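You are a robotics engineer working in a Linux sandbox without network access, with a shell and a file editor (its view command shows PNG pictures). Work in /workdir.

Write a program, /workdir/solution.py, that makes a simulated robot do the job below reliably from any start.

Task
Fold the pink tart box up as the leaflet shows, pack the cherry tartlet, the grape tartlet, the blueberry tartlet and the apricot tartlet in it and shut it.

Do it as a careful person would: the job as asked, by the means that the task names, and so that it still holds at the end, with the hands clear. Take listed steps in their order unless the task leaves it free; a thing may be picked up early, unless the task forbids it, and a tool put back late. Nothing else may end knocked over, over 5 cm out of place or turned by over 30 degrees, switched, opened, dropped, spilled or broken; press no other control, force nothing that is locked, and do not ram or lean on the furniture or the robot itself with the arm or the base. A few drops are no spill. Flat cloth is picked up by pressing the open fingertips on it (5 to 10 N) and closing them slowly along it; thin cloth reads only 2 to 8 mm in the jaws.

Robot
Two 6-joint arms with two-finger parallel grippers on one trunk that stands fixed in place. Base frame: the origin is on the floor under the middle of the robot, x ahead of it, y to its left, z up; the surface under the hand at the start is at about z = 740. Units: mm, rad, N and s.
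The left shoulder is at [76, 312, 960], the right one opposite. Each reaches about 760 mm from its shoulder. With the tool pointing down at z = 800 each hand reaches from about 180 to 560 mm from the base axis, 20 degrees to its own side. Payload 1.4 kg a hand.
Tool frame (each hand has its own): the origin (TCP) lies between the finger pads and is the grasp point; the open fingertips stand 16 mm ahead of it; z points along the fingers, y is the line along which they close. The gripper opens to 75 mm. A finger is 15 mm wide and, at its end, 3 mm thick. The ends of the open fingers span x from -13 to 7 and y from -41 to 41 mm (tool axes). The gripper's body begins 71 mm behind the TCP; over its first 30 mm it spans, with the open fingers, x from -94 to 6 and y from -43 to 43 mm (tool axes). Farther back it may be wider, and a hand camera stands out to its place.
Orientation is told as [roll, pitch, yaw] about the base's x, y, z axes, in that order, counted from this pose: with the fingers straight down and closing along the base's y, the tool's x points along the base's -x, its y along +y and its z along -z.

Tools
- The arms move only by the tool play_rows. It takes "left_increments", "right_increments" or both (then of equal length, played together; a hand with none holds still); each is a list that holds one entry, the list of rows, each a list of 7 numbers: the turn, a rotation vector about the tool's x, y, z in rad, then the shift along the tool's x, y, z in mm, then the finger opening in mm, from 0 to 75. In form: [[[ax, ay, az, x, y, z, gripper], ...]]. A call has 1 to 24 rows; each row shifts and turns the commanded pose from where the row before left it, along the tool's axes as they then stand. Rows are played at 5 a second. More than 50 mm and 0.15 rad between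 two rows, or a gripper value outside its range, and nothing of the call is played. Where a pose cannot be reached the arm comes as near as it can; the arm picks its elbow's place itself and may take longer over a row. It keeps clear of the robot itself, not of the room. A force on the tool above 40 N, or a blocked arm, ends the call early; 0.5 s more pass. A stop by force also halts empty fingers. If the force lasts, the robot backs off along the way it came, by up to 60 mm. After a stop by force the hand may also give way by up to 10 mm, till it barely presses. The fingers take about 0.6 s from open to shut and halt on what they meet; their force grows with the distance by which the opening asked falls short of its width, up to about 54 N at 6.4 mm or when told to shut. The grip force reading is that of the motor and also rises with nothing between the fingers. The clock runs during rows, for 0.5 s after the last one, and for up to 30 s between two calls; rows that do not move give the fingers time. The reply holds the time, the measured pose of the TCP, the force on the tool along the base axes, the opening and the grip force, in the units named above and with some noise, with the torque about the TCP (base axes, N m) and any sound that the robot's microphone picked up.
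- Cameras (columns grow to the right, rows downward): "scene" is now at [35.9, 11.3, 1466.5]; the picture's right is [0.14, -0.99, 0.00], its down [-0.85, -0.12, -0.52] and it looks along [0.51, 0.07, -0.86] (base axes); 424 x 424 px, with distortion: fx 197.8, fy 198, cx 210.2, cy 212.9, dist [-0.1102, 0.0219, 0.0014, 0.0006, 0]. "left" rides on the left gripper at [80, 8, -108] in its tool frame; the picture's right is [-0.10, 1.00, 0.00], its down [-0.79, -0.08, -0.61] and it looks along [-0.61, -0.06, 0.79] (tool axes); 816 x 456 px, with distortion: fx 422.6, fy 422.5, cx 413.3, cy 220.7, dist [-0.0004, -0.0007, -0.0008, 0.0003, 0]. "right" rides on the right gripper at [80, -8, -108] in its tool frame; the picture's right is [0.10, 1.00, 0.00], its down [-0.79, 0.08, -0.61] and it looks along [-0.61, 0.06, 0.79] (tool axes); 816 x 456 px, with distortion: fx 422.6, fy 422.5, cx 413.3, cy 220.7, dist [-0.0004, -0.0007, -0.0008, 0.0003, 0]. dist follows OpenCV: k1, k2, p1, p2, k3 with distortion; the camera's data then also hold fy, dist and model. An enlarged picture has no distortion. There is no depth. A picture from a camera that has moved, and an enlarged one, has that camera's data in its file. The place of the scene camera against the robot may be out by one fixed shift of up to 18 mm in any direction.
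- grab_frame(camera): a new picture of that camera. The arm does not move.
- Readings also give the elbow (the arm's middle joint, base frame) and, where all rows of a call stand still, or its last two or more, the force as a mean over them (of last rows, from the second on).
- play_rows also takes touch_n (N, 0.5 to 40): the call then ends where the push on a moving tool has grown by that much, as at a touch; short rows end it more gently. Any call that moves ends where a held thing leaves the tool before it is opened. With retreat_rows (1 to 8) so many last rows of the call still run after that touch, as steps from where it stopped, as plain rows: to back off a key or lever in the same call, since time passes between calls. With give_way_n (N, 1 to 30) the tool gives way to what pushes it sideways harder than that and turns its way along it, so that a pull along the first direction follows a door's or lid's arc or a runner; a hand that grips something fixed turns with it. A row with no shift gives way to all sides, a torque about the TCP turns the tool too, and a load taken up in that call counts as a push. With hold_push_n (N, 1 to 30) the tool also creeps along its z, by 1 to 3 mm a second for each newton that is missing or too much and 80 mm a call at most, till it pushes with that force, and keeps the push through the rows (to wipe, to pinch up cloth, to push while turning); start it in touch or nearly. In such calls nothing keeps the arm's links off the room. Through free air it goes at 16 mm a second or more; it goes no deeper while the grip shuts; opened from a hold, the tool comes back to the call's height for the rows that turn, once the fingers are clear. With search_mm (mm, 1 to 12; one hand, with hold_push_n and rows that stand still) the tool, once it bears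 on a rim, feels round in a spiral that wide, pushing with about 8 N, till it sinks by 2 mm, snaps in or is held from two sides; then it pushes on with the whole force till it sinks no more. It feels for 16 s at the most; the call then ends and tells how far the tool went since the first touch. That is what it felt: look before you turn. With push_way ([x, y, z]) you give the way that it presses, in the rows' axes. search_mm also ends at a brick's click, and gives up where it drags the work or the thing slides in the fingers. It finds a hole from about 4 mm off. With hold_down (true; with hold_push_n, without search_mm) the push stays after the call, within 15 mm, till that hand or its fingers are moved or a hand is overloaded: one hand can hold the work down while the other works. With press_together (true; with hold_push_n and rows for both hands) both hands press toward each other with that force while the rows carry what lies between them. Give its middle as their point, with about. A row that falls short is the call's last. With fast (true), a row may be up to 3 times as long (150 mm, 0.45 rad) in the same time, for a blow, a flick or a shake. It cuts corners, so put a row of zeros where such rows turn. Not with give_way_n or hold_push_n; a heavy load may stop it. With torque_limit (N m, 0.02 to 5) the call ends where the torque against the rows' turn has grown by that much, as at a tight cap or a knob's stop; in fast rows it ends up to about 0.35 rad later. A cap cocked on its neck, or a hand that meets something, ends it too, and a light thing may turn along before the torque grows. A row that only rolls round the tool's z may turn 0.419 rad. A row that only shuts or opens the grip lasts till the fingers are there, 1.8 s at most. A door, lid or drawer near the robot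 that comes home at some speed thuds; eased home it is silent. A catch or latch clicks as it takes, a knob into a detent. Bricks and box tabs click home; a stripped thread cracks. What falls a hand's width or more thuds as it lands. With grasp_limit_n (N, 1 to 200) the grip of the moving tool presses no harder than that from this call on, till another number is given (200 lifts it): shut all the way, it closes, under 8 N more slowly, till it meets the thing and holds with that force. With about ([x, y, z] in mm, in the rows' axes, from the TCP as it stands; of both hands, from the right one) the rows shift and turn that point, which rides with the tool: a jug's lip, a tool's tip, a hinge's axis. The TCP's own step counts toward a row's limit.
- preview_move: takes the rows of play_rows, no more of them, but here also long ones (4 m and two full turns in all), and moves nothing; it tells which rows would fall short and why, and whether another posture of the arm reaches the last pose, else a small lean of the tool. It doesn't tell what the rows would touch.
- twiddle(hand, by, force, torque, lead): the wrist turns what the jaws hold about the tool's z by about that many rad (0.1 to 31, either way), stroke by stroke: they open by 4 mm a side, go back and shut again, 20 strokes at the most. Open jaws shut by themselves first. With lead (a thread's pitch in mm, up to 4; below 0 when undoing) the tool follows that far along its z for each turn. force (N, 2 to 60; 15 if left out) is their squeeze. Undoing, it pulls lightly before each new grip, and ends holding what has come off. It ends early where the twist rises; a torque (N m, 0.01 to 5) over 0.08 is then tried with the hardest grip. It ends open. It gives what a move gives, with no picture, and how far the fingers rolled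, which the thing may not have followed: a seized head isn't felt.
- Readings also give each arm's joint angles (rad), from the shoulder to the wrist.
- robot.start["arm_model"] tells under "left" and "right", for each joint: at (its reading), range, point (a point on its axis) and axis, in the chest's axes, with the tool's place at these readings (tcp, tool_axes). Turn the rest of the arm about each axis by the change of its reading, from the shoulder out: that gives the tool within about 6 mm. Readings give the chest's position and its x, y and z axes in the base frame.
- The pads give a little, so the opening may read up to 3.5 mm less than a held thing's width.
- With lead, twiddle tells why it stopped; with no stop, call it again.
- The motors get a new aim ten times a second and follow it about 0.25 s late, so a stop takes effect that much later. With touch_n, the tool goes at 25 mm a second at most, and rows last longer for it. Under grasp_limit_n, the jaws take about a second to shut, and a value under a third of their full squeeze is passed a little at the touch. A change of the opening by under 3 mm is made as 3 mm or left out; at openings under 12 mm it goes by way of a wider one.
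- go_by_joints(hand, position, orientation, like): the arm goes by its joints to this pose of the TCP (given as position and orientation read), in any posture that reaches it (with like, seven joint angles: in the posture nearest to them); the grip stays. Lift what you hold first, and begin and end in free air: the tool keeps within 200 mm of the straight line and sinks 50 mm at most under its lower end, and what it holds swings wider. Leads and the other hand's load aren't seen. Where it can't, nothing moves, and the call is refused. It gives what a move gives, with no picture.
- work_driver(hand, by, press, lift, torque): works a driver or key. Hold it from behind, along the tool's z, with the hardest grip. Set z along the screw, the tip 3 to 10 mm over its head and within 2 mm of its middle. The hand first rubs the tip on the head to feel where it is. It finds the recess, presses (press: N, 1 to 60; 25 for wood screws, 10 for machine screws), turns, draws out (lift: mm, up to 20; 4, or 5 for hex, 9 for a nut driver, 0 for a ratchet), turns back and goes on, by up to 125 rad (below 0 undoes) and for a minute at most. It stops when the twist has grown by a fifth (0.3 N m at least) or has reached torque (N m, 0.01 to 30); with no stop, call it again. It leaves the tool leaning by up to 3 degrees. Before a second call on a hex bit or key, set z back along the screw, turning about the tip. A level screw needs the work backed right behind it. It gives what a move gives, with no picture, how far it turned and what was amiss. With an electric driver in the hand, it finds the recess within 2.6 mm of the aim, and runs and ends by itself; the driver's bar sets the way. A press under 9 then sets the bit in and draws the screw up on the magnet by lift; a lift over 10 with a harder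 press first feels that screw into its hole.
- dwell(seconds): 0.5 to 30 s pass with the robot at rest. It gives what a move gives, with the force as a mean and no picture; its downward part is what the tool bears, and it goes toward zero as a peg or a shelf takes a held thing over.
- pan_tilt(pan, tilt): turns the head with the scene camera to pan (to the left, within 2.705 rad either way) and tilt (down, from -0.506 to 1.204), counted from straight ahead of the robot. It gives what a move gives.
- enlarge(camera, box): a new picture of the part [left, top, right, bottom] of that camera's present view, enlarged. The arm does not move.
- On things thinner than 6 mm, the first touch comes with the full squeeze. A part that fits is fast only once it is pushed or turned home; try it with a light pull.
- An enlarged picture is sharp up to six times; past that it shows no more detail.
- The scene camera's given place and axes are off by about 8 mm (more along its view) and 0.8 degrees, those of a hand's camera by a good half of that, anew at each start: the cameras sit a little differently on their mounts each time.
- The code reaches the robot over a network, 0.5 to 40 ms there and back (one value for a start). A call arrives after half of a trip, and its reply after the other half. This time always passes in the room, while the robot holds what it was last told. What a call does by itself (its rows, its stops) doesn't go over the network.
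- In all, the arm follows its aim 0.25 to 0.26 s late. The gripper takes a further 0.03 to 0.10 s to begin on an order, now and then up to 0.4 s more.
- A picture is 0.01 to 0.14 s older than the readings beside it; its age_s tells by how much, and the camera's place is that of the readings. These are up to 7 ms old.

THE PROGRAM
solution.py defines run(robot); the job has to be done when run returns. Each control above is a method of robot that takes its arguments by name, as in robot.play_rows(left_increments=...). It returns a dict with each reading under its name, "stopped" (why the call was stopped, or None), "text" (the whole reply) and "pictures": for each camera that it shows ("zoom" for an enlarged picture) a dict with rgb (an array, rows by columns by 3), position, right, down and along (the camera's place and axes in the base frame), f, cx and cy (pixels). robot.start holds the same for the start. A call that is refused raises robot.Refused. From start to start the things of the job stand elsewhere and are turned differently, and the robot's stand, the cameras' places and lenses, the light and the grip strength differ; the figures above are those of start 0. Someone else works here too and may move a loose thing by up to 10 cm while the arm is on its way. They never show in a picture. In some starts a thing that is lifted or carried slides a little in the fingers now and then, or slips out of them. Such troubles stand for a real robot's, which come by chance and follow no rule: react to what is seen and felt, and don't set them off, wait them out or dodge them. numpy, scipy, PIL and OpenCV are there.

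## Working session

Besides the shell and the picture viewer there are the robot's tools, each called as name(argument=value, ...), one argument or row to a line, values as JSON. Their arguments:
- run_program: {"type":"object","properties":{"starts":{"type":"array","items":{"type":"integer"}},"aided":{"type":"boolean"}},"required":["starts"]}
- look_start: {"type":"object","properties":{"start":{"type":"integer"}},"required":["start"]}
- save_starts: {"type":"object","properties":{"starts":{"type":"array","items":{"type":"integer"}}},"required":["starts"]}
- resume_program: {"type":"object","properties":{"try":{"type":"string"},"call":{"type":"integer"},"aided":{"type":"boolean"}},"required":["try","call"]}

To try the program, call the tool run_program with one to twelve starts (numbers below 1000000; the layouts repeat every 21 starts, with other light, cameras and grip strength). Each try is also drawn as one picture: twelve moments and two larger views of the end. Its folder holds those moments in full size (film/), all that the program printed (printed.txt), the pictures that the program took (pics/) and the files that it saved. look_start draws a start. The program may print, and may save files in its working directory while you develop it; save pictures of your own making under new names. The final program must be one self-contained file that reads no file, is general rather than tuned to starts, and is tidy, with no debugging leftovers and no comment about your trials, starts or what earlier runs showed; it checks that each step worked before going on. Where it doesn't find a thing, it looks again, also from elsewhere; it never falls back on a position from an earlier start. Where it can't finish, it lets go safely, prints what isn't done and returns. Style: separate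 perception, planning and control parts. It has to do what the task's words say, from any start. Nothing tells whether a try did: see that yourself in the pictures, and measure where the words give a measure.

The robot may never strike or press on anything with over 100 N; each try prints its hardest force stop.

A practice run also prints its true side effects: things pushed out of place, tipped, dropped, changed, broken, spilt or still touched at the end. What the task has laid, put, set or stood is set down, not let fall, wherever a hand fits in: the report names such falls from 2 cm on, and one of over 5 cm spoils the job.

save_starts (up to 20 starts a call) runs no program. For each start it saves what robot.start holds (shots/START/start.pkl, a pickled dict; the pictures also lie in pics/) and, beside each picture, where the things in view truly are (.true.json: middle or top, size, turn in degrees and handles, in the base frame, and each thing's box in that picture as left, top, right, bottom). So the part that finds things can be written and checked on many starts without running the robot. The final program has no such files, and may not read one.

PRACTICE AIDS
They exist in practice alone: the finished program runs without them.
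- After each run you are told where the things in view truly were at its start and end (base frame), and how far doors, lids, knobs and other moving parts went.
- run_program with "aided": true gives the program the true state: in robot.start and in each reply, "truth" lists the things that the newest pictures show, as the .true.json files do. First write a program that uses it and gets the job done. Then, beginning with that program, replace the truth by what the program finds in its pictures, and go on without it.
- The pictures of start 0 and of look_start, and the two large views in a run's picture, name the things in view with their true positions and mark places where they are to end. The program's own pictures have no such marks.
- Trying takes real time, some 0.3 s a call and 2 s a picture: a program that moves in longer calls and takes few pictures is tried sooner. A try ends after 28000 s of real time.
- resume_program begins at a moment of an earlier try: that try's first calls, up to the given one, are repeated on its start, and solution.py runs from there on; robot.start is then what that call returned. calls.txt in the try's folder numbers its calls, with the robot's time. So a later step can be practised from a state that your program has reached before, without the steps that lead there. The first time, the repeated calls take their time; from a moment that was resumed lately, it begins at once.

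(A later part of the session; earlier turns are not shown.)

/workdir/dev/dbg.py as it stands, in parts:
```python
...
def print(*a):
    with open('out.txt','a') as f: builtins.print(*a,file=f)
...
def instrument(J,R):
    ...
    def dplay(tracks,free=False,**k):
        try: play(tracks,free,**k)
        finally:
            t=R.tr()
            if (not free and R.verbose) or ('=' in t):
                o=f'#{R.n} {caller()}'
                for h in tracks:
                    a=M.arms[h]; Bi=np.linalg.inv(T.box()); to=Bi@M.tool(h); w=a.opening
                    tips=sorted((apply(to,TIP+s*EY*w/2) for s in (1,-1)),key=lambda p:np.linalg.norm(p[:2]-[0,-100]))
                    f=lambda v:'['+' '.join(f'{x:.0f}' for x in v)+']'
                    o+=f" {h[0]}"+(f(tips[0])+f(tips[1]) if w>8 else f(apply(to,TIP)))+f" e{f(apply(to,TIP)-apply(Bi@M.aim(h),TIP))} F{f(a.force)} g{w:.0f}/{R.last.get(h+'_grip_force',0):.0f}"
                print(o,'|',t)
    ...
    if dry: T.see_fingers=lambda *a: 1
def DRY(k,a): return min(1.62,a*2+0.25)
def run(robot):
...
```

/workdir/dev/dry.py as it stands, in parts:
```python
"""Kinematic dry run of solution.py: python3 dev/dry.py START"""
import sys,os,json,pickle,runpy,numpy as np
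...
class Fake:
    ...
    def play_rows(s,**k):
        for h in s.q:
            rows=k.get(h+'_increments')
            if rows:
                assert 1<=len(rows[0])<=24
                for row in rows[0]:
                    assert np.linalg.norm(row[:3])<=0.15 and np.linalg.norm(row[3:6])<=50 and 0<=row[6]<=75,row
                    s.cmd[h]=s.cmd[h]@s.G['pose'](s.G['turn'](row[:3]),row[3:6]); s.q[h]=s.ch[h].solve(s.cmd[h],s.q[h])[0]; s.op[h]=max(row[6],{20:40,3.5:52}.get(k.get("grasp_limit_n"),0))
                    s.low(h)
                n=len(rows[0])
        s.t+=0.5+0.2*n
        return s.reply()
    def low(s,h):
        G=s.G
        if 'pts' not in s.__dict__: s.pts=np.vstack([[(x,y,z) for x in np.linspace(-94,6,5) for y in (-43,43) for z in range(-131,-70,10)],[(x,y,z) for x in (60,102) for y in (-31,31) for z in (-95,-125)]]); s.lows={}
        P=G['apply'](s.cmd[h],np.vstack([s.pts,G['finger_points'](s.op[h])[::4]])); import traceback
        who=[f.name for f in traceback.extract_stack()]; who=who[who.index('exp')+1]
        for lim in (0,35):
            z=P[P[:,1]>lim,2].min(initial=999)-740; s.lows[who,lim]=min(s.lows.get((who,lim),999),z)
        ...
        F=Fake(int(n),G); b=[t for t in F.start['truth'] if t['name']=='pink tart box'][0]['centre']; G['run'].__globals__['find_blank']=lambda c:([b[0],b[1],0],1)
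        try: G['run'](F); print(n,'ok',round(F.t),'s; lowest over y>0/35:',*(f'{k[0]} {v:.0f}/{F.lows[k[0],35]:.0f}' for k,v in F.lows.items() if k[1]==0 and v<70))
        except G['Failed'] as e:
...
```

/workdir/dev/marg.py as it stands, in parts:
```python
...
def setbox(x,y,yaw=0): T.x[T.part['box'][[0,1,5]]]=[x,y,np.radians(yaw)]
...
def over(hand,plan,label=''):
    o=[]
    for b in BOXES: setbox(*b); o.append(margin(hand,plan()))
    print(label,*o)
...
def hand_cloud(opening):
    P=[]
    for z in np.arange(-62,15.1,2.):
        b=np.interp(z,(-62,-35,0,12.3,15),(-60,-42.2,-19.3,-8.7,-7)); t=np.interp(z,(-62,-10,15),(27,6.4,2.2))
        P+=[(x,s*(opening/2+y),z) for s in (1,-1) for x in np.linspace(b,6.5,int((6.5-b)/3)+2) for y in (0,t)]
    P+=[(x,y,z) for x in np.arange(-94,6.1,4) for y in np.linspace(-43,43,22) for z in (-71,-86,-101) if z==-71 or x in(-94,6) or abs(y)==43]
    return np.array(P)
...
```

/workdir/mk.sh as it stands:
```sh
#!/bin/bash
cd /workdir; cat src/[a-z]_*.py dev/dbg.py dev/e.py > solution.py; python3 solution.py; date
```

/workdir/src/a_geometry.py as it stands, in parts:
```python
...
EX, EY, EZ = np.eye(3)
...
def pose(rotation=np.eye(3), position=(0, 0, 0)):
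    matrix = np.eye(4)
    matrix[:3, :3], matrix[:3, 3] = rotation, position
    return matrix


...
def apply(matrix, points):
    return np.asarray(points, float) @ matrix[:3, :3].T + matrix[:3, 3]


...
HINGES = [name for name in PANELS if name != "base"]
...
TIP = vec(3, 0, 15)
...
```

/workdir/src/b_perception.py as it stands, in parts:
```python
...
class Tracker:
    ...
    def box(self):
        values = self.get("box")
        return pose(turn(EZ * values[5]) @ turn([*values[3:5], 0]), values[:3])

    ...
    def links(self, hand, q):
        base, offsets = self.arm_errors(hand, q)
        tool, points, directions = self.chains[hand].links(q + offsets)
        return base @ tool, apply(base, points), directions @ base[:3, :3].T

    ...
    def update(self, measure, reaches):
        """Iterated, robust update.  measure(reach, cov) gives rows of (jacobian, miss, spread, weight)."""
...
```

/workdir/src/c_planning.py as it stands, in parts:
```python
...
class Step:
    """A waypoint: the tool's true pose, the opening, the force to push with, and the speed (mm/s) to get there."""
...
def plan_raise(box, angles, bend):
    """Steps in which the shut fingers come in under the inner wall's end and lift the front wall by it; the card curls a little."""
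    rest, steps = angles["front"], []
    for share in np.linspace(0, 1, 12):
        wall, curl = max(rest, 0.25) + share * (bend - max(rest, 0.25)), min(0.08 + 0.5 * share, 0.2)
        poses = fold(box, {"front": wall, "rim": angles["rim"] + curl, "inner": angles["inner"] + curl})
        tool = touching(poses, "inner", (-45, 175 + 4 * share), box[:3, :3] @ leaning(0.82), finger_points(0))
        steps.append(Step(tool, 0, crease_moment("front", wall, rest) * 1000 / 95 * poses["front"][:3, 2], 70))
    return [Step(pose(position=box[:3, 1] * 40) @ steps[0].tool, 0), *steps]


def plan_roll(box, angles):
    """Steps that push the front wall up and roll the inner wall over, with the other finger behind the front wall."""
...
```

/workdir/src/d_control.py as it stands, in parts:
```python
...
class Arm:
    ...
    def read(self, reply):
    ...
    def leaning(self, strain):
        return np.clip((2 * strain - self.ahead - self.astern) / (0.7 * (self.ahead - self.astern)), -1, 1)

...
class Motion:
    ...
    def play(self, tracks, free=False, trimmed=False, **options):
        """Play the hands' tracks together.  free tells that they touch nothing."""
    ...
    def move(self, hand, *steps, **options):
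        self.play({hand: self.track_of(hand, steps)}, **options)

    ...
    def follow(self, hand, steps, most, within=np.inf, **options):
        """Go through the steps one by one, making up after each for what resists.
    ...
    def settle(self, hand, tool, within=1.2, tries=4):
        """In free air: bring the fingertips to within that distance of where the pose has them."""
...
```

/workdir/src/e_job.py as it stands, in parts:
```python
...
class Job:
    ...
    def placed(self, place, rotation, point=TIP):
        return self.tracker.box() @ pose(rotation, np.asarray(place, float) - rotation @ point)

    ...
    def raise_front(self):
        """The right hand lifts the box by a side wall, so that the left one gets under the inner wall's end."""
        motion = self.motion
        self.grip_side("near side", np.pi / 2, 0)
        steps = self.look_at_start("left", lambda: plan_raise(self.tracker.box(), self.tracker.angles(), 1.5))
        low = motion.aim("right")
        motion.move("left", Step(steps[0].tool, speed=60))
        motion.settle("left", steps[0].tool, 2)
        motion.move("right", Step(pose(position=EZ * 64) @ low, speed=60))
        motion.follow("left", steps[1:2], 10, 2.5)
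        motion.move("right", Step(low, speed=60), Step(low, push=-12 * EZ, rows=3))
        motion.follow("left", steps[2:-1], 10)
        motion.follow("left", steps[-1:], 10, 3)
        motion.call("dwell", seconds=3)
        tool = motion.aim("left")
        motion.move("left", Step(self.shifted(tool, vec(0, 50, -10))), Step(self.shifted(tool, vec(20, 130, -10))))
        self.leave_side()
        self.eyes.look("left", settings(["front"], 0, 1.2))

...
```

```bash
cd /workdir; python3 - <<'E'
def sub(f,a,b):
    s=open(f).read(); assert a in s,(f,a); open(f,'w').write(s.replace(a,b,1))
sub('dev/dry.py',"                    s.low(h)\n","")
sub('dev/dry.py',"def low(s,h):","def low(s,tool,op):")
sub('dev/dry.py',"P=G['apply'](s.cmd[h],np.vstack([s.pts,G['finger_points'](s.op[h])[::4]]))","P=G['apply'](tool,np.vstack([s.pts,G['finger_points'](op)[::4]]))")
sub('dev/dbg.py',"        try: play(tracks,free,**k)\n","        if dry: [R.r.low(T.links(h,q)[0],op) for h in tracks for q,_,op in tracks[h]]\n        try: play(tracks,free,**k)\n")
E
./mk.sh; python3 dev/dry.py 5 2>&1 | tail -3; sed -n 140,400p src/b_perception.py
```

```text
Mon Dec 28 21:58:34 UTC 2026
5 ok 890 s; lowest over y>0/35: sides -67/-67 sides2 3/21 ears 67/80 pre 17/19 roll -20/-12 near 19/121 pack 16/16 lower 5/5 tuck 60/67
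    against_card = (beyond > -2.5).any(0)
    usable = (np.abs(facing) > 0.2) & ~hidden & (cut_shows | ~against_card) & (on_skyline | ~EDGE_IS_CREASE)
    return np.flatnonzero(usable), points[usable], along[usable], across[usable]


def finger_edges(opening):
    """Points, directions and outward normals of the fingers' outline as their own camera sees it."""
    pieces = [((6.5, 2.36, 13.3), (6.5, 6.37, -9.3), 8, EY), ((6.5, 6.97, -12.3), (6.5, 23.56, -52), 10, EY),
              ((6.5, 0.9, 14.26), (6.5, 2.1, 14.26), 3, EZ)]
    if opening > 50:
        pieces += [((-8.68, 0, 12.26), (-19.25, 0, 0.1), 5, -EY), ((-20.25, 0, -1.9), (-42.23, 0, -35), 8, -EY)]
    rows = [np.r_[(point + EY * opening / 2) * side, np.subtract(b, a) * side, outward * side]
            for side in (vec(1, 1, 1), vec(1, -1, 1)) for a, b, count, outward in pieces
            for point in np.linspace(a, b, count)]
    return np.split(np.array(rows), 3, axis=1)


def card_brightness(rgb):
    """An image in which the pink card is brighter than the table, its own cut edges and the robot."""
    rgb = rgb.astype(np.float32)
    return cv2.GaussianBlur(rgb[..., 2] - 0.45 * rgb[..., 1], (0, 0), 0.8)


def robot_shapes(tool, joints, opening):
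    """Convex pieces that enclose one arm, as (corners, padding)."""
    def block(xs, ys, zs):
        return apply(tool, [(x, y, z) for x in xs for y in ys for z in zs])

    shapes = [(block((-94, 6), (-48, 48), (-101, -60)), 3), (apply(tool, [(-44, 0, -95), (-44, 0, -175)]), 35),
              (apply(tool, [(-20, 0, -125), (80, 0, -120)]), 14), (apply(tool, [(80, 0, -110)]), 24),
              (joints[4:6], 50), (joints[3:5], 55), (joints[2:4], 50), (joints[1:3], 55)]
    for s in (1, -1):
        finger = [(7, 0, 15), (-8, 0, 15), (7, 3, 15), (-8, 3, 15), (7, 0, -62), (7, 27, -62), (-70, 0, -62), (-70, 27, -62)]
        shapes.append((apply(tool, (finger + EY * opening / 2) * [1, s, 1]), 2))
    return shapes


def paint_shapes(camera, shapes):
    mask = np.zeros(camera.rgb.shape[:2], np.uint8)
    for corners, padding in shapes:
        cloud = (corners[:, None] + padding * np.vstack([np.eye(3), -np.eye(3), unit(np.indices((2, 2, 2)).reshape(3, -1).T - 0.5)])).reshape(-1, 3)
        depth = (cloud - camera.pose[:3, 3]) @ camera.pose[:3, 2]
        if (depth > 15).sum() >= 3:
            pixels = np.clip(camera.project(cloud[depth > 15]), -8000, 8000).astype(np.int32)
            cv2.fillConvexPoly(mask, cv2.convexHull(pixels), 1)
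    return mask


def top_pixels(camera, corner, size, scale, height=TABLE):
    """Where a level grid lies in the picture: its rows run along x from the corner, its columns along y."""
    grid = np.indices((size[0] // scale, size[1] // scale)).transpose(1, 2, 0) * scale + corner
    return camera.project(np.dstack([grid, np.full(grid.shape[:2], height)])).astype(np.float32)


def top_view(camera, pixels):
    return cv2.remap(camera.rgb, pixels[..., 0], pixels[..., 1], cv2.INTER_LINEAR).astype(np.float32)


def find_blank(camera):
    """Place and turn of the flat blank on the table, and how well a pink patch there has its shape (up to 1)."""
    corner, scale, half = vec(-250, -1000), 4, 95
    view = top_view(camera, top_pixels(camera, corner, (1300, 2000), scale))
    pinkness = np.log(view + 8) @ np.float32([1, -2, 1])
    masks = [(pinkness > level).astype(np.float32) for level in (0.0, 0.07, 0.15)]
    found = []
    for yaw in np.radians(np.arange(-180, 180, 4)):
        shape = np.zeros((2 * half + 1, 2 * half + 1), np.float32)
        for panel in PANELS.values():
            cv2.fillPoly(shape, [np.round(panel.outline @ turn(EZ * yaw)[:2, :2].T / scale + half).astype(np.int32)[:, ::-1]], 1)
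        ring = cv2.dilate(shape, np.ones((13, 13))) - shape
        for mask in masks:
            _, score, _, (column, row) = cv2.minMaxLoc(cv2.matchTemplate(mask, shape / shape.sum() - ring / ring.sum(), cv2.TM_CCORR))
            found.append((score, *(corner + scale * (vec(row, column) + half)), yaw))
    score, *place = max(found)
    return place, score


FILLINGS = vec((0.82, 0.18, 1.0), (0.02, 0.78, 0.48), (0.18, 0.0, 1.0), (0.28, 0.93, 0.1))
FILLING_SPREADS = vec((0.17, 0.1, 0.3), (0.08, 0.12, 0.15), (0.1, 0.13, 0.3), (0.1, 0.17, 0.06))


def find_tartlets(camera, blocked, middle, span):
    """For each kind of tartlet that shows within a span of a place: where the middle of its rim is.

    A tartlet is a ring of crust; its kind is told by the redness, yellowness and roughness of what fills it.
    """
    scale, height, corner = 2, TABLE + BOARD + TART_HEIGHT - 4, middle[:2] - span
    pixels = top_pixels(camera, corner, (2 * span, 2 * span), scale, height)
    red, green, blue = np.log(top_view(camera, pixels) + 12).transpose(2, 0, 1)
    shown = (camera.shows(pixels) & (sample(blocked, pixels, 0) == 0)).astype(np.float32)
    x, y = scale * (np.indices((37, 37)) - 18)
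    radius, sector = np.hypot(x, y), np.floor(np.arctan2(y, x) / (np.pi / 4)) % 8

    def mean(image, where):
        return cv2.filter2D(image, -1, (where / where.sum()).astype(np.float32))

    crust = np.clip(red - blue, 0, 1.1)
    rims = np.array([mean(crust, (sector == k) & (abs(radius - 23.5) < 2.5)) for k in range(8)])
    around = np.array([mean(np.maximum(crust, 0.8 * (1 - shown)), (sector == k) & (abs(radius - 33) < 2.5)) for k in range(8)])
    roundness = np.sort(rims - around, 0)[3:6].mean(0) - np.maximum(0.7 - np.sort(rims, 0)[1], 0) - (mean(shown, radius < 24) < 0.8)
    roughness = np.abs(green - cv2.GaussianBlur(green, (0, 0), 2))
    filling = np.dstack([mean(image, radius < 15) for image in (red - green, green - blue, 2 * roughness)])
    scores = np.array([np.minimum(roundness, 0.2 + 0.3 * roundness) - 0.04 * np.linalg.norm((filling - usual) / spread, axis=2)
                       for usual, spread in zip(FILLINGS, FILLING_SPREADS)])
    found, grid = {}, corner + scale * np.indices(roundness.shape).transpose(1, 2, 0)
    while scores.max() > 0.06:
        kind, row, column = np.unravel_index(scores.argmax(), scores.shape)
        place, share = fit_tartlet(camera, blocked, vec(*grid[row, column], height), vec(10, 10, 6))
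        if share > 0.45:
            found[TARTLETS[kind]], scores[kind] = place, -1
        scores[:, np.linalg.norm(grid - grid[row, column], axis=2) < (45 if share > 0.45 else 12)] = -1
    return found


def fit_tartlet(camera, blocked, guess, doubt):
    """The middle of a tartlet's rim from its outline, and the share of that outline that fits."""
    rgb = camera.rgb.astype(np.float32)
    image = cv2.GaussianBlur(100 * np.log((rgb[..., 0] + 40) / (rgb[..., 2] + 40)), (0, 0), 1.0)
    angles = np.linspace(0, 2 * np.pi, 90, endpoint=False)
    outward = np.c_[np.cos(angles), np.sin(angles), 0 * angles]
    place, share = np.array(guess, float), 0.0
    for reach in (12, 9, 6, 4, 3, 3):
        points = place + TART_RADIUS * outward
        pixels = camera.project(points)
        wall_shows = (unit(camera.pose[:3, 3] - points) * (outward - TART_TAPER * EZ)).sum(1) > 0
        seen = camera.shows(pixels) & (sample(blocked, pixels, 0) == 0) & ~wall_shows
        if seen.sum() < 15:
            return place, 0.0
        slopes = camera.slopes(points[seen])
        normals = image_normals(slopes, cross(EZ, outward[seen]), outward[seen])
        pull = np.einsum("ni,nij->nj", normals, slopes)
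        size = np.linalg.norm(pull, axis=1)
        miss, drop = find_drops(image, pixels[seen], normals, reach * np.linalg.norm(pull[:, :2], axis=1), blocked)
        pull, miss, step = pull / size[:, None], miss / size, np.zeros(3)
        for _ in range(4):
            weights = (drop > 6) * 0.5 / (1 + ((miss - pull @ step) / max(2, reach / 2)) ** 2) ** 2
            step = np.linalg.solve(np.diag(doubt ** -2.0) + pull.T @ (pull * weights[:, None]),
                                   pull.T @ (weights * miss) - (place - guess) / doubt ** 2)
        place, share = place + step, ((drop > 6) & (np.abs(miss - pull @ step) < 1.6)).mean()
    return place, share


WOBBLE = vec(0.0015, 0.0015, 0.002, 0.003, 0.003, 0.003)
WOBBLE_REACH = 0.8


class Tracker:
    """Kalman filter over the arms' and cameras' errors and the box's place and crease angles."""

    def __init__(self, chains):
        self.chains = chains
        spreads = {"head": [12] * 3 + [0.012] * 3, "box": [20, 20, 0.1, 0.0005, 0.0005, 0.05], "creases": [0.002] * len(HINGES)}
        for hand in HANDS:
            spreads.update({(hand, "joints"): [0.03] * 6, (hand, "wobble"): WOBBLE,
                            (hand, "base"): [8, 8, 5, 0.015, 0.015, 0.002], (hand, "mount"): [4] * 3 + [0.007] * 3})
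        ends = np.cumsum([len(spread) for spread in spreads.values()])
        self.part = {key: np.arange(end - len(spread), end) for (key, spread), end in zip(spreads.items(), ends)}
        self.cov = np.diag(np.concatenate(list(spreads.values())) ** 2)
        self.x = np.zeros(len(self.cov))
        self.x[self.part["box"][2]] = TABLE
        self.seen_at = {hand: np.zeros(6) for hand in HANDS}

    def get(self, *key):
        return self.x[self.part[key if len(key) > 1 else key[0]]]

    # ---- what is believed ----

    def box(self):
        values = self.get("box")
        return pose(turn(EZ * values[5]) @ turn([*values[3:5], 0]), values[:3])

    def angles(self):
        return dict(zip(HINGES, self.get("creases")))

    def panels(self):
        return fold(self.box(), self.angles())

    def arm_errors(self, hand, q):
        """The arm's true base pose, and what to add to its joint readings near posture q."""
        base = self.get(hand, "base")
        lasting = np.exp(-np.linalg.norm(q - self.seen_at[hand]) / WOBBLE_REACH)
        return (pose(position=base[:3]) @ turn_about(self.chains[hand].points[0], base[3:]),
                self.get(hand, "joints") + lasting * self.get(hand, "wobble"))

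    def links(self, hand, q):
        base, offsets = self.arm_errors(hand, q)
        tool, points, directions = self.chains[hand].links(q + offsets)
        return base @ tool, apply(base, points), directions @ base[:3, :3].T

    def solve(self, hand, goal, near):
        """Joint readings at which the tool truly stands at a pose, and the miss."""
        base, offsets = self.arm_errors(hand, near)
        q, miss = self.chains[hand].solve(np.linalg.inv(base) @ goal, near + offsets)
        return q - self.arm_errors(hand, q - offsets)[1], miss

    def mount(self, hand):
        s = 1 if hand == "left" else -1
        error = self.get(hand, "mount")
        return pose(turn(error[3:]) @ axes((-0.609, -0.06 * s, 0.791), (-0.097 * s, 0.995, 0)), vec(80, 8 * s, -108) + error[:3])

    def place(self, camera, source, q=None):
        """Set a camera's pose to the believed one; return the filter's entries that move it, and their twists."""
        if source == "head":
            error = self.get("head")
            camera.pose = pose(position=error[:3]) @ turn_about(camera.given[:3, 3], error[3:]) @ camera.given
            return self.part["head"], rigid_twists(camera.pose[:3, 3])
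        tool, points, directions = self.links(source, q)
        camera.pose = tool @ self.mount(source)
        joints = hinge_twist(points, directions)
        return (np.concatenate([self.part[source, key] for key in ("joints", "wobble", "base", "mount")]),
                np.vstack([joints, joints, rigid_twists(points[0]), rigid_twists(camera.pose[:3, 3], tool[:3, :3])]))

    # ---- what has been done ----

    def reset(self, index, value, spread):
        self.x[index] = value
        self.cov[index, :] = self.cov[:, index] = 0
        self.cov[index, index] = np.square(spread)

    def expect(self, crease, angle, spread):
        self.reset(self.part["creases"][HINGES.index(crease)], angle, spread)

    def box_may_move(self, shift, twist, by=(0, 0, 0)):
        index = self.part["box"][[0, 1, 5]]
        self.x[index] += by
        self.cov[index, index] += np.square([shift, shift, twist])

    def arm_moved(self, hand, q):
        lasting = np.exp(-np.linalg.norm(q - self.seen_at[hand]) / WOBBLE_REACH) * 0.9
        index = self.part[hand, "wobble"]
        self.x[index] *= lasting
        self.cov[index, :] *= lasting
        self.cov[:, index] *= lasting
        self.cov[index, index] += (1 - lasting ** 2) * WOBBLE ** 2
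        self.seen_at[hand] = q.copy()

    # ---- what is seen ----

    def update(self, measure, reaches):
        """Iterated, robust update.  measure(reach, cov) gives rows of (jacobian, miss, spread, weight)."""
        prior, information = self.x.copy(), np.linalg.inv(self.cov)
        total = information
        for reach in reaches:
            jacobian, miss, spread, weight = measure(reach)
            step = np.zeros_like(prior)
            for scale in (max(1.0, reach / 2), max(1.0, reach / 4), max(1.0, reach / 8)):
                left = (miss - jacobian @ step) / spread
                weights = weight / (spread * scale) ** 2 / (1 + (left / (1.5 * scale)) ** 2) ** 2
                total = information + jacobian.T @ (jacobian * weights[:, None])
                step = np.linalg.solve(total, jacobian.T @ (weights * miss) - information @ (self.x - prior))
            self.x = self.x + step
        self.cov = np.linalg.inv(total)
        self.cov = (self.cov + self.cov.T) / 2
        return np.abs(miss - jacobian @ step) < 2.5 * spread

    def see_fingers(self, camera, hand, opening):
        """Find how the hand's camera sits from the outline of its own fingers."""
        darkness = -cv2.GaussianBlur(camera.rgb.astype(np.float32).mean(2), (0, 0), 0.7)
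        points, along, outward = finger_edges(opening)

        def measure(reach):
```

```bash
cd /workdir; python3 - <<'E'
def sub(f,a,b):
    s=open(f).read(); assert a in s,(f,a); open(f,'w').write(s.replace(a,b,1))
sub('dev/dry.py',"who=who[who.index('exp')+1]","who='/'.join(w for w in who[who.index('exp')+1:-2] if w not in('move','follow','<listcomp>'))")
sub('dev/dry.py',"and v<70)","and v<45)")
E
python3 dev/dry.py 5 2>&1 | tail -3; sed -n 400,542p src/b_perception.py
```

```text
5 ok 890 s; lowest over y>0/35: sides/hold/travel 39/67 sides/hold 26/54 sides/let_go -67/-67 sides2/hold/travel 21/21 sides2/let_go 3/259 pre/raise_front 17/19 roll/roll_front -20/-12 near/let_go 19/259 pack/pack/take_tartlet 16/16 pack/pack/dsd/set_down_tartlet 24/24 lower/lower_lid/clamp_box 25/25 lower/lower_lid/unclamp_box 5/5
        def measure(reach):
            camera.pose = self.mount(hand)
            slopes = camera.slopes(points)
            normals = image_normals(slopes, along, outward)
            miss, drop = find_drops(darkness, camera.project(points), normals, np.full(len(points), reach))
            pull = np.einsum("ni,nij->nj", normals, slopes)
            jacobian = np.zeros((len(points), len(self.x)))
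            jacobian[:, self.part[hand, "mount"]] = -np.hstack([pull, cross(points, pull)]) @ rigid_twists(camera.pose[:3, 3]).T
            return jacobian, miss, np.full(len(points), 0.5), 0.5 * (drop > 15)

        return self.update(measure, (35, 25, 15, 8, 4, 2, 2)).mean()

    def edges_in_view(self, camera, poses, blocked, panels):
        """Of the chosen panels' edge points that the camera sees: index, place, pixel, normal, slopes and depth."""
        index, points, along, outward = visible_edges(poses, camera.pose[:3, 3])
        pixels = camera.project(points)
        depth = (points - camera.pose[:3, 3]) @ camera.pose[:3, 2]
        keep = panels[EDGE_PANEL[index]] & camera.shows(pixels) & (depth > 30) & (sample(blocked, pixels, 0) == 0)
        slopes = camera.slopes(points[keep])
        return index[keep], points[keep], pixels[keep], image_normals(slopes, along[keep], outward[keep]), slopes, depth[keep]

    def choose(self, camera, blocked, candidates):
        """Of several settings of some creases, the one whose edges the picture bears out best, and how well."""
        image, scores = card_brightness(camera.rgb), []
        for candidate in candidates:
            poses = fold(self.box(), {**self.angles(), **candidate})
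            index, _, pixels, normals, _, depth = self.edges_in_view(camera, poses, blocked, moved_by(candidate))
            drop = find_drops(image, pixels, normals, 0.8 + 0.7 * camera.focal[0] / depth, blocked)[1] if len(index) else depth
            scores.append((np.minimum(drop / 14, 1) - 0.4).sum())
        self.last_scores = np.array(scores)
        best = np.convolve(scores, [0.25, 0.5, 0.25], "same").argmax()
        return candidates[best], scores[best]

    def see_box(self, camera, source, q, blocked, ignore=()):
        """Fit the box's edges in a picture.  Returns the share and number of the edge points in view that fit."""
        image = card_brightness(camera.rgb)
        doubt = self.cov.copy()
        last = {}

        def measure(reach):
            entries, twists = self.place(camera, source, q)
            poses = self.panels()
            index, points, pixels, normals, slopes, depth = self.edges_in_view(camera, poses, blocked, ~moved_by(ignore))
            jacobian = np.zeros((len(index), len(self.x)))
            if len(index) == 0:
                last.update(index=index, found=np.zeros(0, bool), pixels=pixels, normals=pixels, miss=depth)
                return jacobian, depth, depth, depth
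            pull = np.einsum("ni,nij->nj", normals, slopes)
            lines = np.hstack([pull, cross(points, pull)])
            creases = np.array([hinge_twist(apply(poses[name], PANELS[name].pivot), poses[name][:3, :3] @ PANELS[name].axis)
                                for name in HINGES])
            jacobian[:, entries] = -lines @ twists.T
            jacobian[:, self.part["box"]] = lines @ rigid_twists(poses["base"][:3, 3]).T
            jacobian[:, self.part["creases"]] = lines @ creases.T * MOVED_BY[EDGE_PANEL[index]]
            spread = np.hypot(0.4, np.where(EDGE_IS_CREASE[index], 0.6, 0.25) * camera.focal[0] / depth)
            unsure = np.sqrt(np.einsum("ni,ij,nj->n", jacobian, doubt, jacobian))
            miss, drop = find_drops(image, pixels, normals, np.minimum(3 * unsure + 3 * spread, reach + spread), blocked)
            found = drop > 6
            crowd = np.bincount(EDGE_ID[index], found)[EDGE_ID[index]]
            last.update(index=index, found=found, pixels=pixels, normals=normals, miss=miss)
            return jacobian, miss, spread, found / (1 + crowd / 4)

        fits = self.update(measure, (70, 45, 30, 20, 12, 7, 4, 2, 2)) & last["found"]
        self.place(camera, source, q)
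        self.last_fit = dict(last, fits=fits)
        return fits.sum() / max(len(fits), 1), fits.sum()


class Eyes:
    """Takes the pictures and keeps the tracker up to date with them."""

    def __init__(self, robot, arms, tracker):
        self.robot, self.arms, self.tracker = robot, arms, tracker
        self.wide = None

    def turn_head(self, point):
        self.robot.pan_tilt(pan=float(np.arctan2(point[1], point[0])), tilt=1.05)

    def wide_view(self):
        self.wide = Camera(self.robot.grab_frame(camera="scene")["pictures"]["scene"])
        self.tracker.place(self.wide, "head")
        return self.wide

    def see_blank(self):
        """Find the flat blank anew.  Returns whether it was found."""
        place, score = find_blank(self.wide_view())
        if score < 0.45:
            return False
        self.tracker.reset(self.tracker.part["box"][[0, 1, 5]], place, [15, 15, 0.05])
        self.look_from_head((0, -70, 0), 300)
        return self.look_from_head((0, 20, 0))[0] > 0.5

    def zoom(self, point, radius):
        """The head's enlarged view of what lies within a radius of a point."""
        half = max(36, radius * self.wide.focal[0] / ((point - self.wide.pose[:3, 3]) @ self.wide.pose[:3, 2]))
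        middle = np.clip(self.wide.project(point), half, len(self.wide.rgb) - 1 - half)
        box = [int(v) for v in (*(middle - half), *(middle + half))]
        camera = Camera(self.robot.enlarge(camera="scene", box=box)["pictures"]["zoom"])
        self.tracker.place(camera, "head")
        return camera

    def hand_view(self, hand):
        camera = Camera(self.robot.grab_frame(camera=hand)["pictures"][hand])
        self.tracker.arm_moved(hand, self.arms[hand].q)
        self.tracker.place(camera, hand, self.arms[hand].q)
        return camera

    def robot_mask(self, camera, source):
        shapes = []
        for hand, arm in self.arms.items():
            own = robot_shapes(*self.tracker.links(hand, arm.q)[:2], arm.opening)
            shapes += own if hand != source else own[:1] + own[-2:]
        return paint_shapes(camera, shapes)

    def fit(self, camera, source, candidates=()):
        """Update the box from a picture.  Candidates are possible settings of creases whose angles are open."""
        tracker, q = self.tracker, None if source == "head" else self.arms[source].q
        blocked = self.robot_mask(camera, source)
        if candidates:
            doubt = tracker.cov.copy()
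            tracker.see_box(camera, source, q, blocked, ignore=candidates[0])
            tracker.cov = doubt
            for crease, angle in tracker.choose(camera, blocked, candidates)[0].items():
                tracker.expect(crease, angle, 0.04)
        return tracker.see_box(camera, source, q, blocked)

    def look(self, hand, candidates=()):
        return self.fit(self.hand_view(hand), hand, candidates)

    def look_from_head(self, point=(0, 0, 0), radius=190, candidates=()):
        return self.fit(self.zoom(apply(self.tracker.box(), point), radius), "head", candidates)

    def see_tartlets(self, middle, span, with_box=False):
        camera = self.hand_view("left")
        if with_box:
            self.fit(camera, "left")
        return find_tartlets(camera, self.robot_mask(camera, "left"), middle, span)

    def check_mount(self, hand):
        camera = self.hand_view(hand)
        self.tracker.see_fingers(camera, hand, self.arms[hand].opening)
        self.tracker.place(camera, hand, self.arms[hand].q)
        return self.fit(camera, hand)
```

```bash
cd /workdir; python3 - <<'E'
def sub(f,a,b):
    s=open(f).read(); assert a in s,(f,a); open(f,'w').write(s.replace(a,b,1))
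C,D,J='src/c_planning.py','src/d_control.py','src/e_job.py'
sub(C,'''    return [Step(pose(position=box[:3, 1] * 40) @ steps[0].tool, 0), *steps]''','''    entry = pose(position=box[:3, 1] * 18) @ steps[0].tool
    return [Step(entry @ pose(position=-40 * EZ), 0, speed=60), Step(entry, 0, speed=50), *steps]''')
sub(J,'''        motion.move("left", Step(steps[0].tool, speed=60))
        motion.settle("left", steps[0].tool, 2)
        motion.move("right", Step(pose(position=EZ * 64) @ low, speed=60))
        motion.follow("left", steps[1:2], 10, 2.5)
        motion.move("right", Step(low, speed=60), Step(low, push=-12 * EZ, rows=3))
        motion.follow("left", steps[2:-1], 10)
''','''        motion.move("left", steps[0])
        motion.move("right", Step(pose(position=EZ * 64) @ low, speed=60))
        motion.follow("left", steps[1:3], 10, 3)
        motion.move("right", Step(low, speed=60), Step(low, push=-12 * EZ, rows=3))
        motion.follow("left", steps[3:-1], 10)
''')
sub('dev/dbg.py',"def DRY(k,a): return min(1.62,a*2+0.25)","def DRY(k,a): return 0.7 if k=='front' else min(1.62,a*2+0.25)")
sub('dev/dry.py',"        for lim in (0,35):","        for lim in (0,40):"); sub('dev/dry.py',"F.lows[k[0],35]","F.lows[k[0],40]")
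E
./mk.sh; python3 dev/dry.py 5 2>&1 | tail -3
```

```text
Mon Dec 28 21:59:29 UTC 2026
5 ok 892 s; lowest over y>0/35: sides/hold/travel 39/71 sides/hold 26/58 sides/let_go -67/-66 sides2/hold/travel 21/22 sides2/let_go 3/259 pre/raise_front 9/30 roll/roll_front 27/34 near/let_go 19/259 pack/pack/take_tartlet 16/16 pack/pack/dsd/set_down_tartlet 24/24 lower/lower_lid/clamp_box 25/25 lower/lower_lid/unclamp_box 6/6
```

```bash
cd /workdir; cat > tmp/m.py <<'E'
exec(open('/workdir/dev/marg.py').read())
setbox(397,-188)
A=dict.fromkeys(HINGES,0.0)
for s in plan_raise(T.box(),A,1.5)[:7]:
    P=apply(s.tool,hand_cloud(0)); print(apply(np.linalg.inv(T.box())@s.tool,TIP).round(), [round(P[P[:,1]>l,2].min(initial=999)-740) for l in (0,40)])
over('left',lambda:plan_raise(T.box(),A,1.5),'raise')
for f in (0.6,0.75,0.9):
    A.update(front=f,rim=0.05,inner=0.05); setbox(397,-188); print(f)
    for s in plan_roll(T.box(),A)[:4]:
        P=apply(s.tool,hand_cloud(s.opening)); print(apply(np.linalg.inv(T.box())@s.tool,TIP).round(),round(s.opening), [round(P[P[:,1]>l,2].min(initial=999)-740) for l in (-200,0,40)])
for (p,r) in (((0,60),leaning(0.55,0.2)),((0,168),leaning(0.5))):
    P=apply(J.placed((*p,3),r),hand_cloud(0)); print([round(P[P[:,1]>l,2].min(initial=999)-740) for l in (0,40)])
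E
python3 tmp/m.py
```

```text
[-45. 223.  44.] [43, 45]
[-45. 194.  17.] [15, 34]
[-45. 176.  17.] [22, 41]
[-45. 171.  34.] [43, 60]
[-45. 162.  49.] [63, 76]
[-45. 154.  60.] [77, 87]
[-45. 147.  67.] [88, 95]
raise 0.79j4x252 0.79j2x212 0.76j4x279 0.82j4x237 0.75j4x254
0.6
[  0. 190.  48.] 35 [30, 30, 39]
[  0. 168.  36.] 35 [19, 23, 30]
[  0. 141.  60.] 35 [43, 52, 57]
[  0. 107.  69.] 35 [52, 65, 85]
0.75
[  0. 181.  58.] 35 [41, 41, 50]
[  0. 159.  46.] 35 [29, 36, 41]
[  0. 135.  63.] 35 [46, 56, 66]
[  0. 107.  69.] 35 [52, 65, 85]
0.9
[  0. 171.  67.] 35 [50, 52, 60]
[  0. 149.  55.] 35 [38, 47, 51]
[  0. 129.  66.] 35 [49, 59, 75]
[  0. 107.  69.] 35 [52, 65, 85]
[259, 259]
[25, 58]
```

```bash
cd /workdir; sed -i 's/entry = pose(position=box\[:3, 1\] \* 18)/entry = pose(position=box[:3, 1] * 14)/; s/max(rest, 0.25) + share \* (bend - max(rest, 0.25))/max(rest, 0.27) + share * (bend - max(rest, 0.27))/' src/c_planning.py; awk '/== CP 576/,/END/' runs/065_start1/out.txt | cut -c1-170
```

```text
== CP 576 t=887 pack | (376,-128,1)y-4 NS=90 FS=89 NFE=90 FFE=90 NBE=87 FBE=89 front=89 rim=91 inner=88 back=32 
  look#578 l 0.28 28 err(-2,-6,-0) 
#579 clamp_box l[-66 39 34][-92 39 34] e[3 -1 -1] F[-2 3 2] g26/0 | 
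#583 clamp_box l[-85 44 32] e[-4 4 -2] F[2 -3 3] g2/26 | 
#585 lower_lid r[1 -259 100] e[1 2 1] F[3 -5 -1] g0/39 | 
#586 lower_lid r[-1 -240 127] e[-1 2 2] F[3 -5 -0] g0/39 | lid=-0 
#587 lower_lid r[-1 -218 148] e[-1 1 -0] F[3 -3 -0] g0/39 | lid=1 
#588 lower_lid r[-1 -193 166] e[-1 -0 -1] F[3 -3 0] g0/39 | lid=2 
#589 lower_lid r[0 -166 181] e[0 -1 0] F[3 -4 -0] g0/39 | lid=3 
#590 lower_lid r[0 -137 190] e[0 0 0] F[3 -3 0] g0/38 | NBE=88 lid=4 
#591 lower_lid r[0 -119 191] e[0 0 0] F[3 -4 1] g0/38 | 
#592 lower_lid r[-0 -102 191] e[-0 -1 1] F[4 -3 1] g0/39 | (375,-128,1)y-4 lid=6 
#593 lower_lid r[-1 -82 186] e[-1 1 -1] F[4 -4 0] g0/38 | NBE=89 
#594 lower_lid r[-0 -66 184] e[-0 -0 1] F[3 -2 1] g0/38 | lid=8 
#595 lower_lid r[1 -52 176] e[1 -3 -2] F[3 -3 0] g0/39 | lid=14 
#596 lower_lid r[1 -39 169] e[1 0 -2] F[1 -2 2] g0/38 | lid=21 
#597 lower_lid r[1 -30 165] e[1 -1 2] F[0 -2 3] g0/39 | lid=25 
#598 lower_lid r[1 -19 156] e[1 2 0] F[-0 -2 4] g0/39 | lid=32 
#599 unclamp_box l[-85 43 32] e[0 -1 -0] F[2 -1 0] g2/26 | 
#601 unclamp_box l[4 165 119][5 177 103] e[5 1 1] F[-5 1 2] g20/0 | back=90 
#602 lower_lid r[1 -13 149] e[1 1 2] F[-0 -2 4] g0/38 | lid=36 
#603 lower_lid r[-1 -7 138] e[-1 -0 -1] F[-0 -2 4] g0/39 | lid=42 
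#604 lower_lid r[-1 -1 129] e[-1 1 0] F[0 -2 3] g0/39 | lid=47 
#605 lower_lid r[-0 2 119] e[-0 -0 -1] F[0 -2 4] g0/39 | lid=52 
#606 lower_lid r[-0 6 110] e[-0 1 -0] F[-5 -2 2] g0/38 | lid=57 
#607 lower_lid r[0 8 101] e[0 1 -0] F[0 -1 3] g0/39 | (376,-128,1)y-4 lid=62 
#608 lower_lid r[0 8 91] e[0 0 -1] F[-0 -1 4] g0/39 | (376,-127,1)y-4 lid=67 
  look#609 l 0.63 45 err(-6,-5,0) 
== CP 609 t=926 lower | (376,-127,1)y-4 NS=90 FS=89 front=89 rim=91 inner=88 back=90 lid=67 flap=74 NW=97 FW=91 
#610 tuck_flap r[2 3 96] e[2 -1 1] F[0 -1 -2] g0/39 | lid=64 
#611 tuck_flap r[1 2 95] e[1 -2 0] F[-2 -2 1] g0/38 | (375,-127,1)y-4 
#612 tuck_flap r[-2 4 93] e[-2 1 -2] F[1 -1 3] g0/39 | lid=66 
#613 tuck_flap r[-3 5 94] e[-3 1 -0] F[0 -0 -2] g0/38 | 
#614 tuck_flap r[-3 4 94] e[-3 0 -0] F[3 1 0] g0/39 | 
#615 tuck_flap l[-29 130 69][31 130 69] e[1 -1 -1] F[5 -2 -2] g60/0 | 
  look#616 l 0.55 71 err(-6,-3,-0) 
#617 follow_both l[-25 99 71][35 99 72] e[5 -2 1] F[-4 4 1] g60/0 r[-1 3 92] e[-1 -0 -3] F[4 0 -0] g0/39 | lid=66 
#618 follow_both l[30 102 69][-30 102 69] e[-0 1 -2] F[5 -3 -2] g60/0 r[-0 2 94] e[-0 -1 -1] F[0 0 -2] g0/38 | lid=65 
#619 follow_both l[28 100 67][-33 100 68] e[-2 2 0] F[-2 3 1] g60/0 r[-2 5 96] e[-2 2 1] F[4 1 0] g0/38 | 
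#620 follow_both l[-25 98 66][35 99 67] e[5 1 -0] F[-3 3 1] g60/0 r[-2 6 94] e[-2 2 -1] F[4 1 1] g0/39 | (375,-127,1)y-5 lid=66 flap=75 
#621 follow_both l[-25 98 67][35 98 68] e[5 0 1] F[5 -3 -2] g60/0 r[-1 3 93] e[-1 0 -2] F[-4 -2 2] g0/38 | 
#622 follow_both l[-29 97 68][31 97 68] e[1 -1 1] F[4 -2 -2] g60/0 r[-0 1 93] e[-0 -2 -1] F[-5 -0 1] g0/39 | back=89 lid=67 
#623 follow_both l[27 95 64][-34 95 65] e[-3 1 1] F[-4 4 1] g60/0 r[-0 1 93] e[-0 -2 -2] F[4 0 -0] g0/39 | flap=79 
#624 follow_both l[-28 92 64][32 92 65] e[2 -2 1] F[-4 3 2] g60/0 r[1 2 94] e[1 -1 -1] F[2 -1 -1] g0/38 | (376,-127,1)y-5 flap=84 
#625 follow_both l[-27 92 64][33 92 65] e[3 -2 1] F[-3 1 -0] g60/0 r[0 3 95] e[0 -1 1] F[-2 -1 -3] g0/38 | lid=66 
#626 follow_both l[-26 94 63][34 94 63] e[4 0 -0] F[2 -2 -2] g60/0 r[-0 4 95] e[-0 0 1] F[-2 -3 1] g0/39 | flap=82 
#627 follow_both l[-29 90 62][31 91 62] e[1 1 1] F[-3 4 -0] g60/0 r[-1 4 95] e[-1 1 1] F[0 -1 4] g0/38 | flap=86 
#628 follow_both l[-30 84 59][31 84 59] e[0 -1 1] F[-4 5 1] g60/0 r[-0 3 95] e[-0 0 0] F[-0 -2 4] g0/38 | (376,-127,1)y-4 flap=96 
#629 follow_both l[-30 79 57][31 79 57] e[0 -2 -0] F[-4 5 0] g60/0 r[1 3 94] e[1 -1 -0] F[-1 -2 4] g0/38 | (377,-127,1)y-4 lid=67 flap=102 
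#630 follow_both l[-30 77 57][30 77 57] e[0 1 1] F[-3 5 -0] g60/0 r[1 3 94] e[1 -1 -0] F[-2 -4 2] g0/39 | flap=104 
#631 tuck_flap r[-0 6 85] e[-0 -0 -3] F[1 -3 9] g0/38 | (376,-128,1)y-4 lid=72 flap=107 
#632 tuck_flap r[-1 7 86] e[-1 0 -2] F[1 -2 -1] g0/39 | 
#633 tuck_flap r[-2 4 87] e[-2 -2 -1] F[2 0 -2] g0/38 | lid=73 
#634 tuck_flap r[-3 5 87] e[-3 -1 -1] F[5 -1 -1] g0/39 | 
#635 tuck_flap r[-2 5 87] e[-2 -1 -1] F[4 1 0] g0/39 | 
#636 tuck_flap r[-3 7 85] e[-3 -1 2] F[-5 -5 6] g0/39 | 
#637 tuck_flap r[-3 7 84] e[-3 -1 2] F[-7 -5 7] g0/39 | 
#638 tuck_flap r[-2 7 84] e[-2 -1 1] F[-2 -7 14] g0/39 | 
#639 tuck_flap r[-1 7 79] e[-1 -3 2] F[-5 -9 17] g0/39 | (377,-128,1)y-4 lid=78 
#640 tuck_flap r[-1 8 79] e[-1 -2 2] F[-8 -10 17] g0/38 | (377,-127,1)y-4 
#641 tuck_flap r[-0 8 78] e[-0 -2 1] F[-11 -12 19] g0/39 | (378,-127,1)y-4 
#642 tuck_flap r[0 10 78] e[0 -2 7] F[-8 -14 25] g0/39 | (379,-126,1)y-4 flap=106 
#643 tuck_flap r[0 10 76] e[0 -2 4] F[-9 -16 30] g0/39 | 
reached 3
#644 tuck_flap l[-26 137 67][35 138 67] e[4 2 1] F[4 -4 -2] g60/0 | (392,-101,1)y-2 lid=91 flap=89 
  look#645 l 0.27 25 err(-7,-4,-1) 
== CP 645 t=956 tuck | (392,-101,1)y-2 NS=90 NFE=90 FFE=90 front=89 rim=91 inner=88 lid=91 flap=89 NW=97 FW=91 
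#646 press_lid r[20 30 51] e[20 17 -12] F[-3 -3 3] g0/39 | (397,-97,1)y-2 lid=92 
#647 press_lid r[2 15 59] e[2 3 -4] F[0 1 -3] g0/39 | lid=93 flap=86 
#648 press_lid r[-4 11 62] e[-4 -2 -2] F[4 2 -2] g0/39 | 
#649 press_lid r[1 13 66] e[1 1 2] F[-0 -0 -0] g0/39 | 
#650 press_lid r[-2 13 62] e[-2 0 -2] F[1 -0 1] g0/39 | 
#651 press_lid r[1 13 60] e[1 0 1] F[-4 -1 2] g0/38 | 
#652 press_lid r[-1 13 58] e[-1 -0 -1] F[-1 1 2] g0/39 | 
#653 press_lid r[-3 11 53] e[-3 -2 -1] F[0 -1 2] g0/39 | 
#654 press_lid r[3 14 54] e[3 0 0] F[-3 -2 2] g0/38 | 
#655 press_lid r[-0 14 53] e[-0 1 -1] F[4 0 -2] g0/39 | 
#656 press_lid r[-5 11 49] e[-5 -2 -4] F[3 4 5] g0/38 | (396,-98,1)y-2 lid=95 flap=85 
#658 press_lid r[4 -77 166] e[4 -0 2] F[0 0 -2] g0/39 | (395,-98,1)y-2 back=88 
  look#660 l 0.34 41 err(-10,-6,-1) 
== CP 660 t=980 press | (395,-98,1)y-2 NS=90 NFE=90 FFE=90 front=89 rim=91 inner=88 back=88 lid=95 flap=85 NW=97 
END 660 980.1 (395,-98,1)y-2 NS=90 NFE=90 FFE=90 front=89 rim=91 inner=88 back=88 lid=95 flap=85 NW=97 
```

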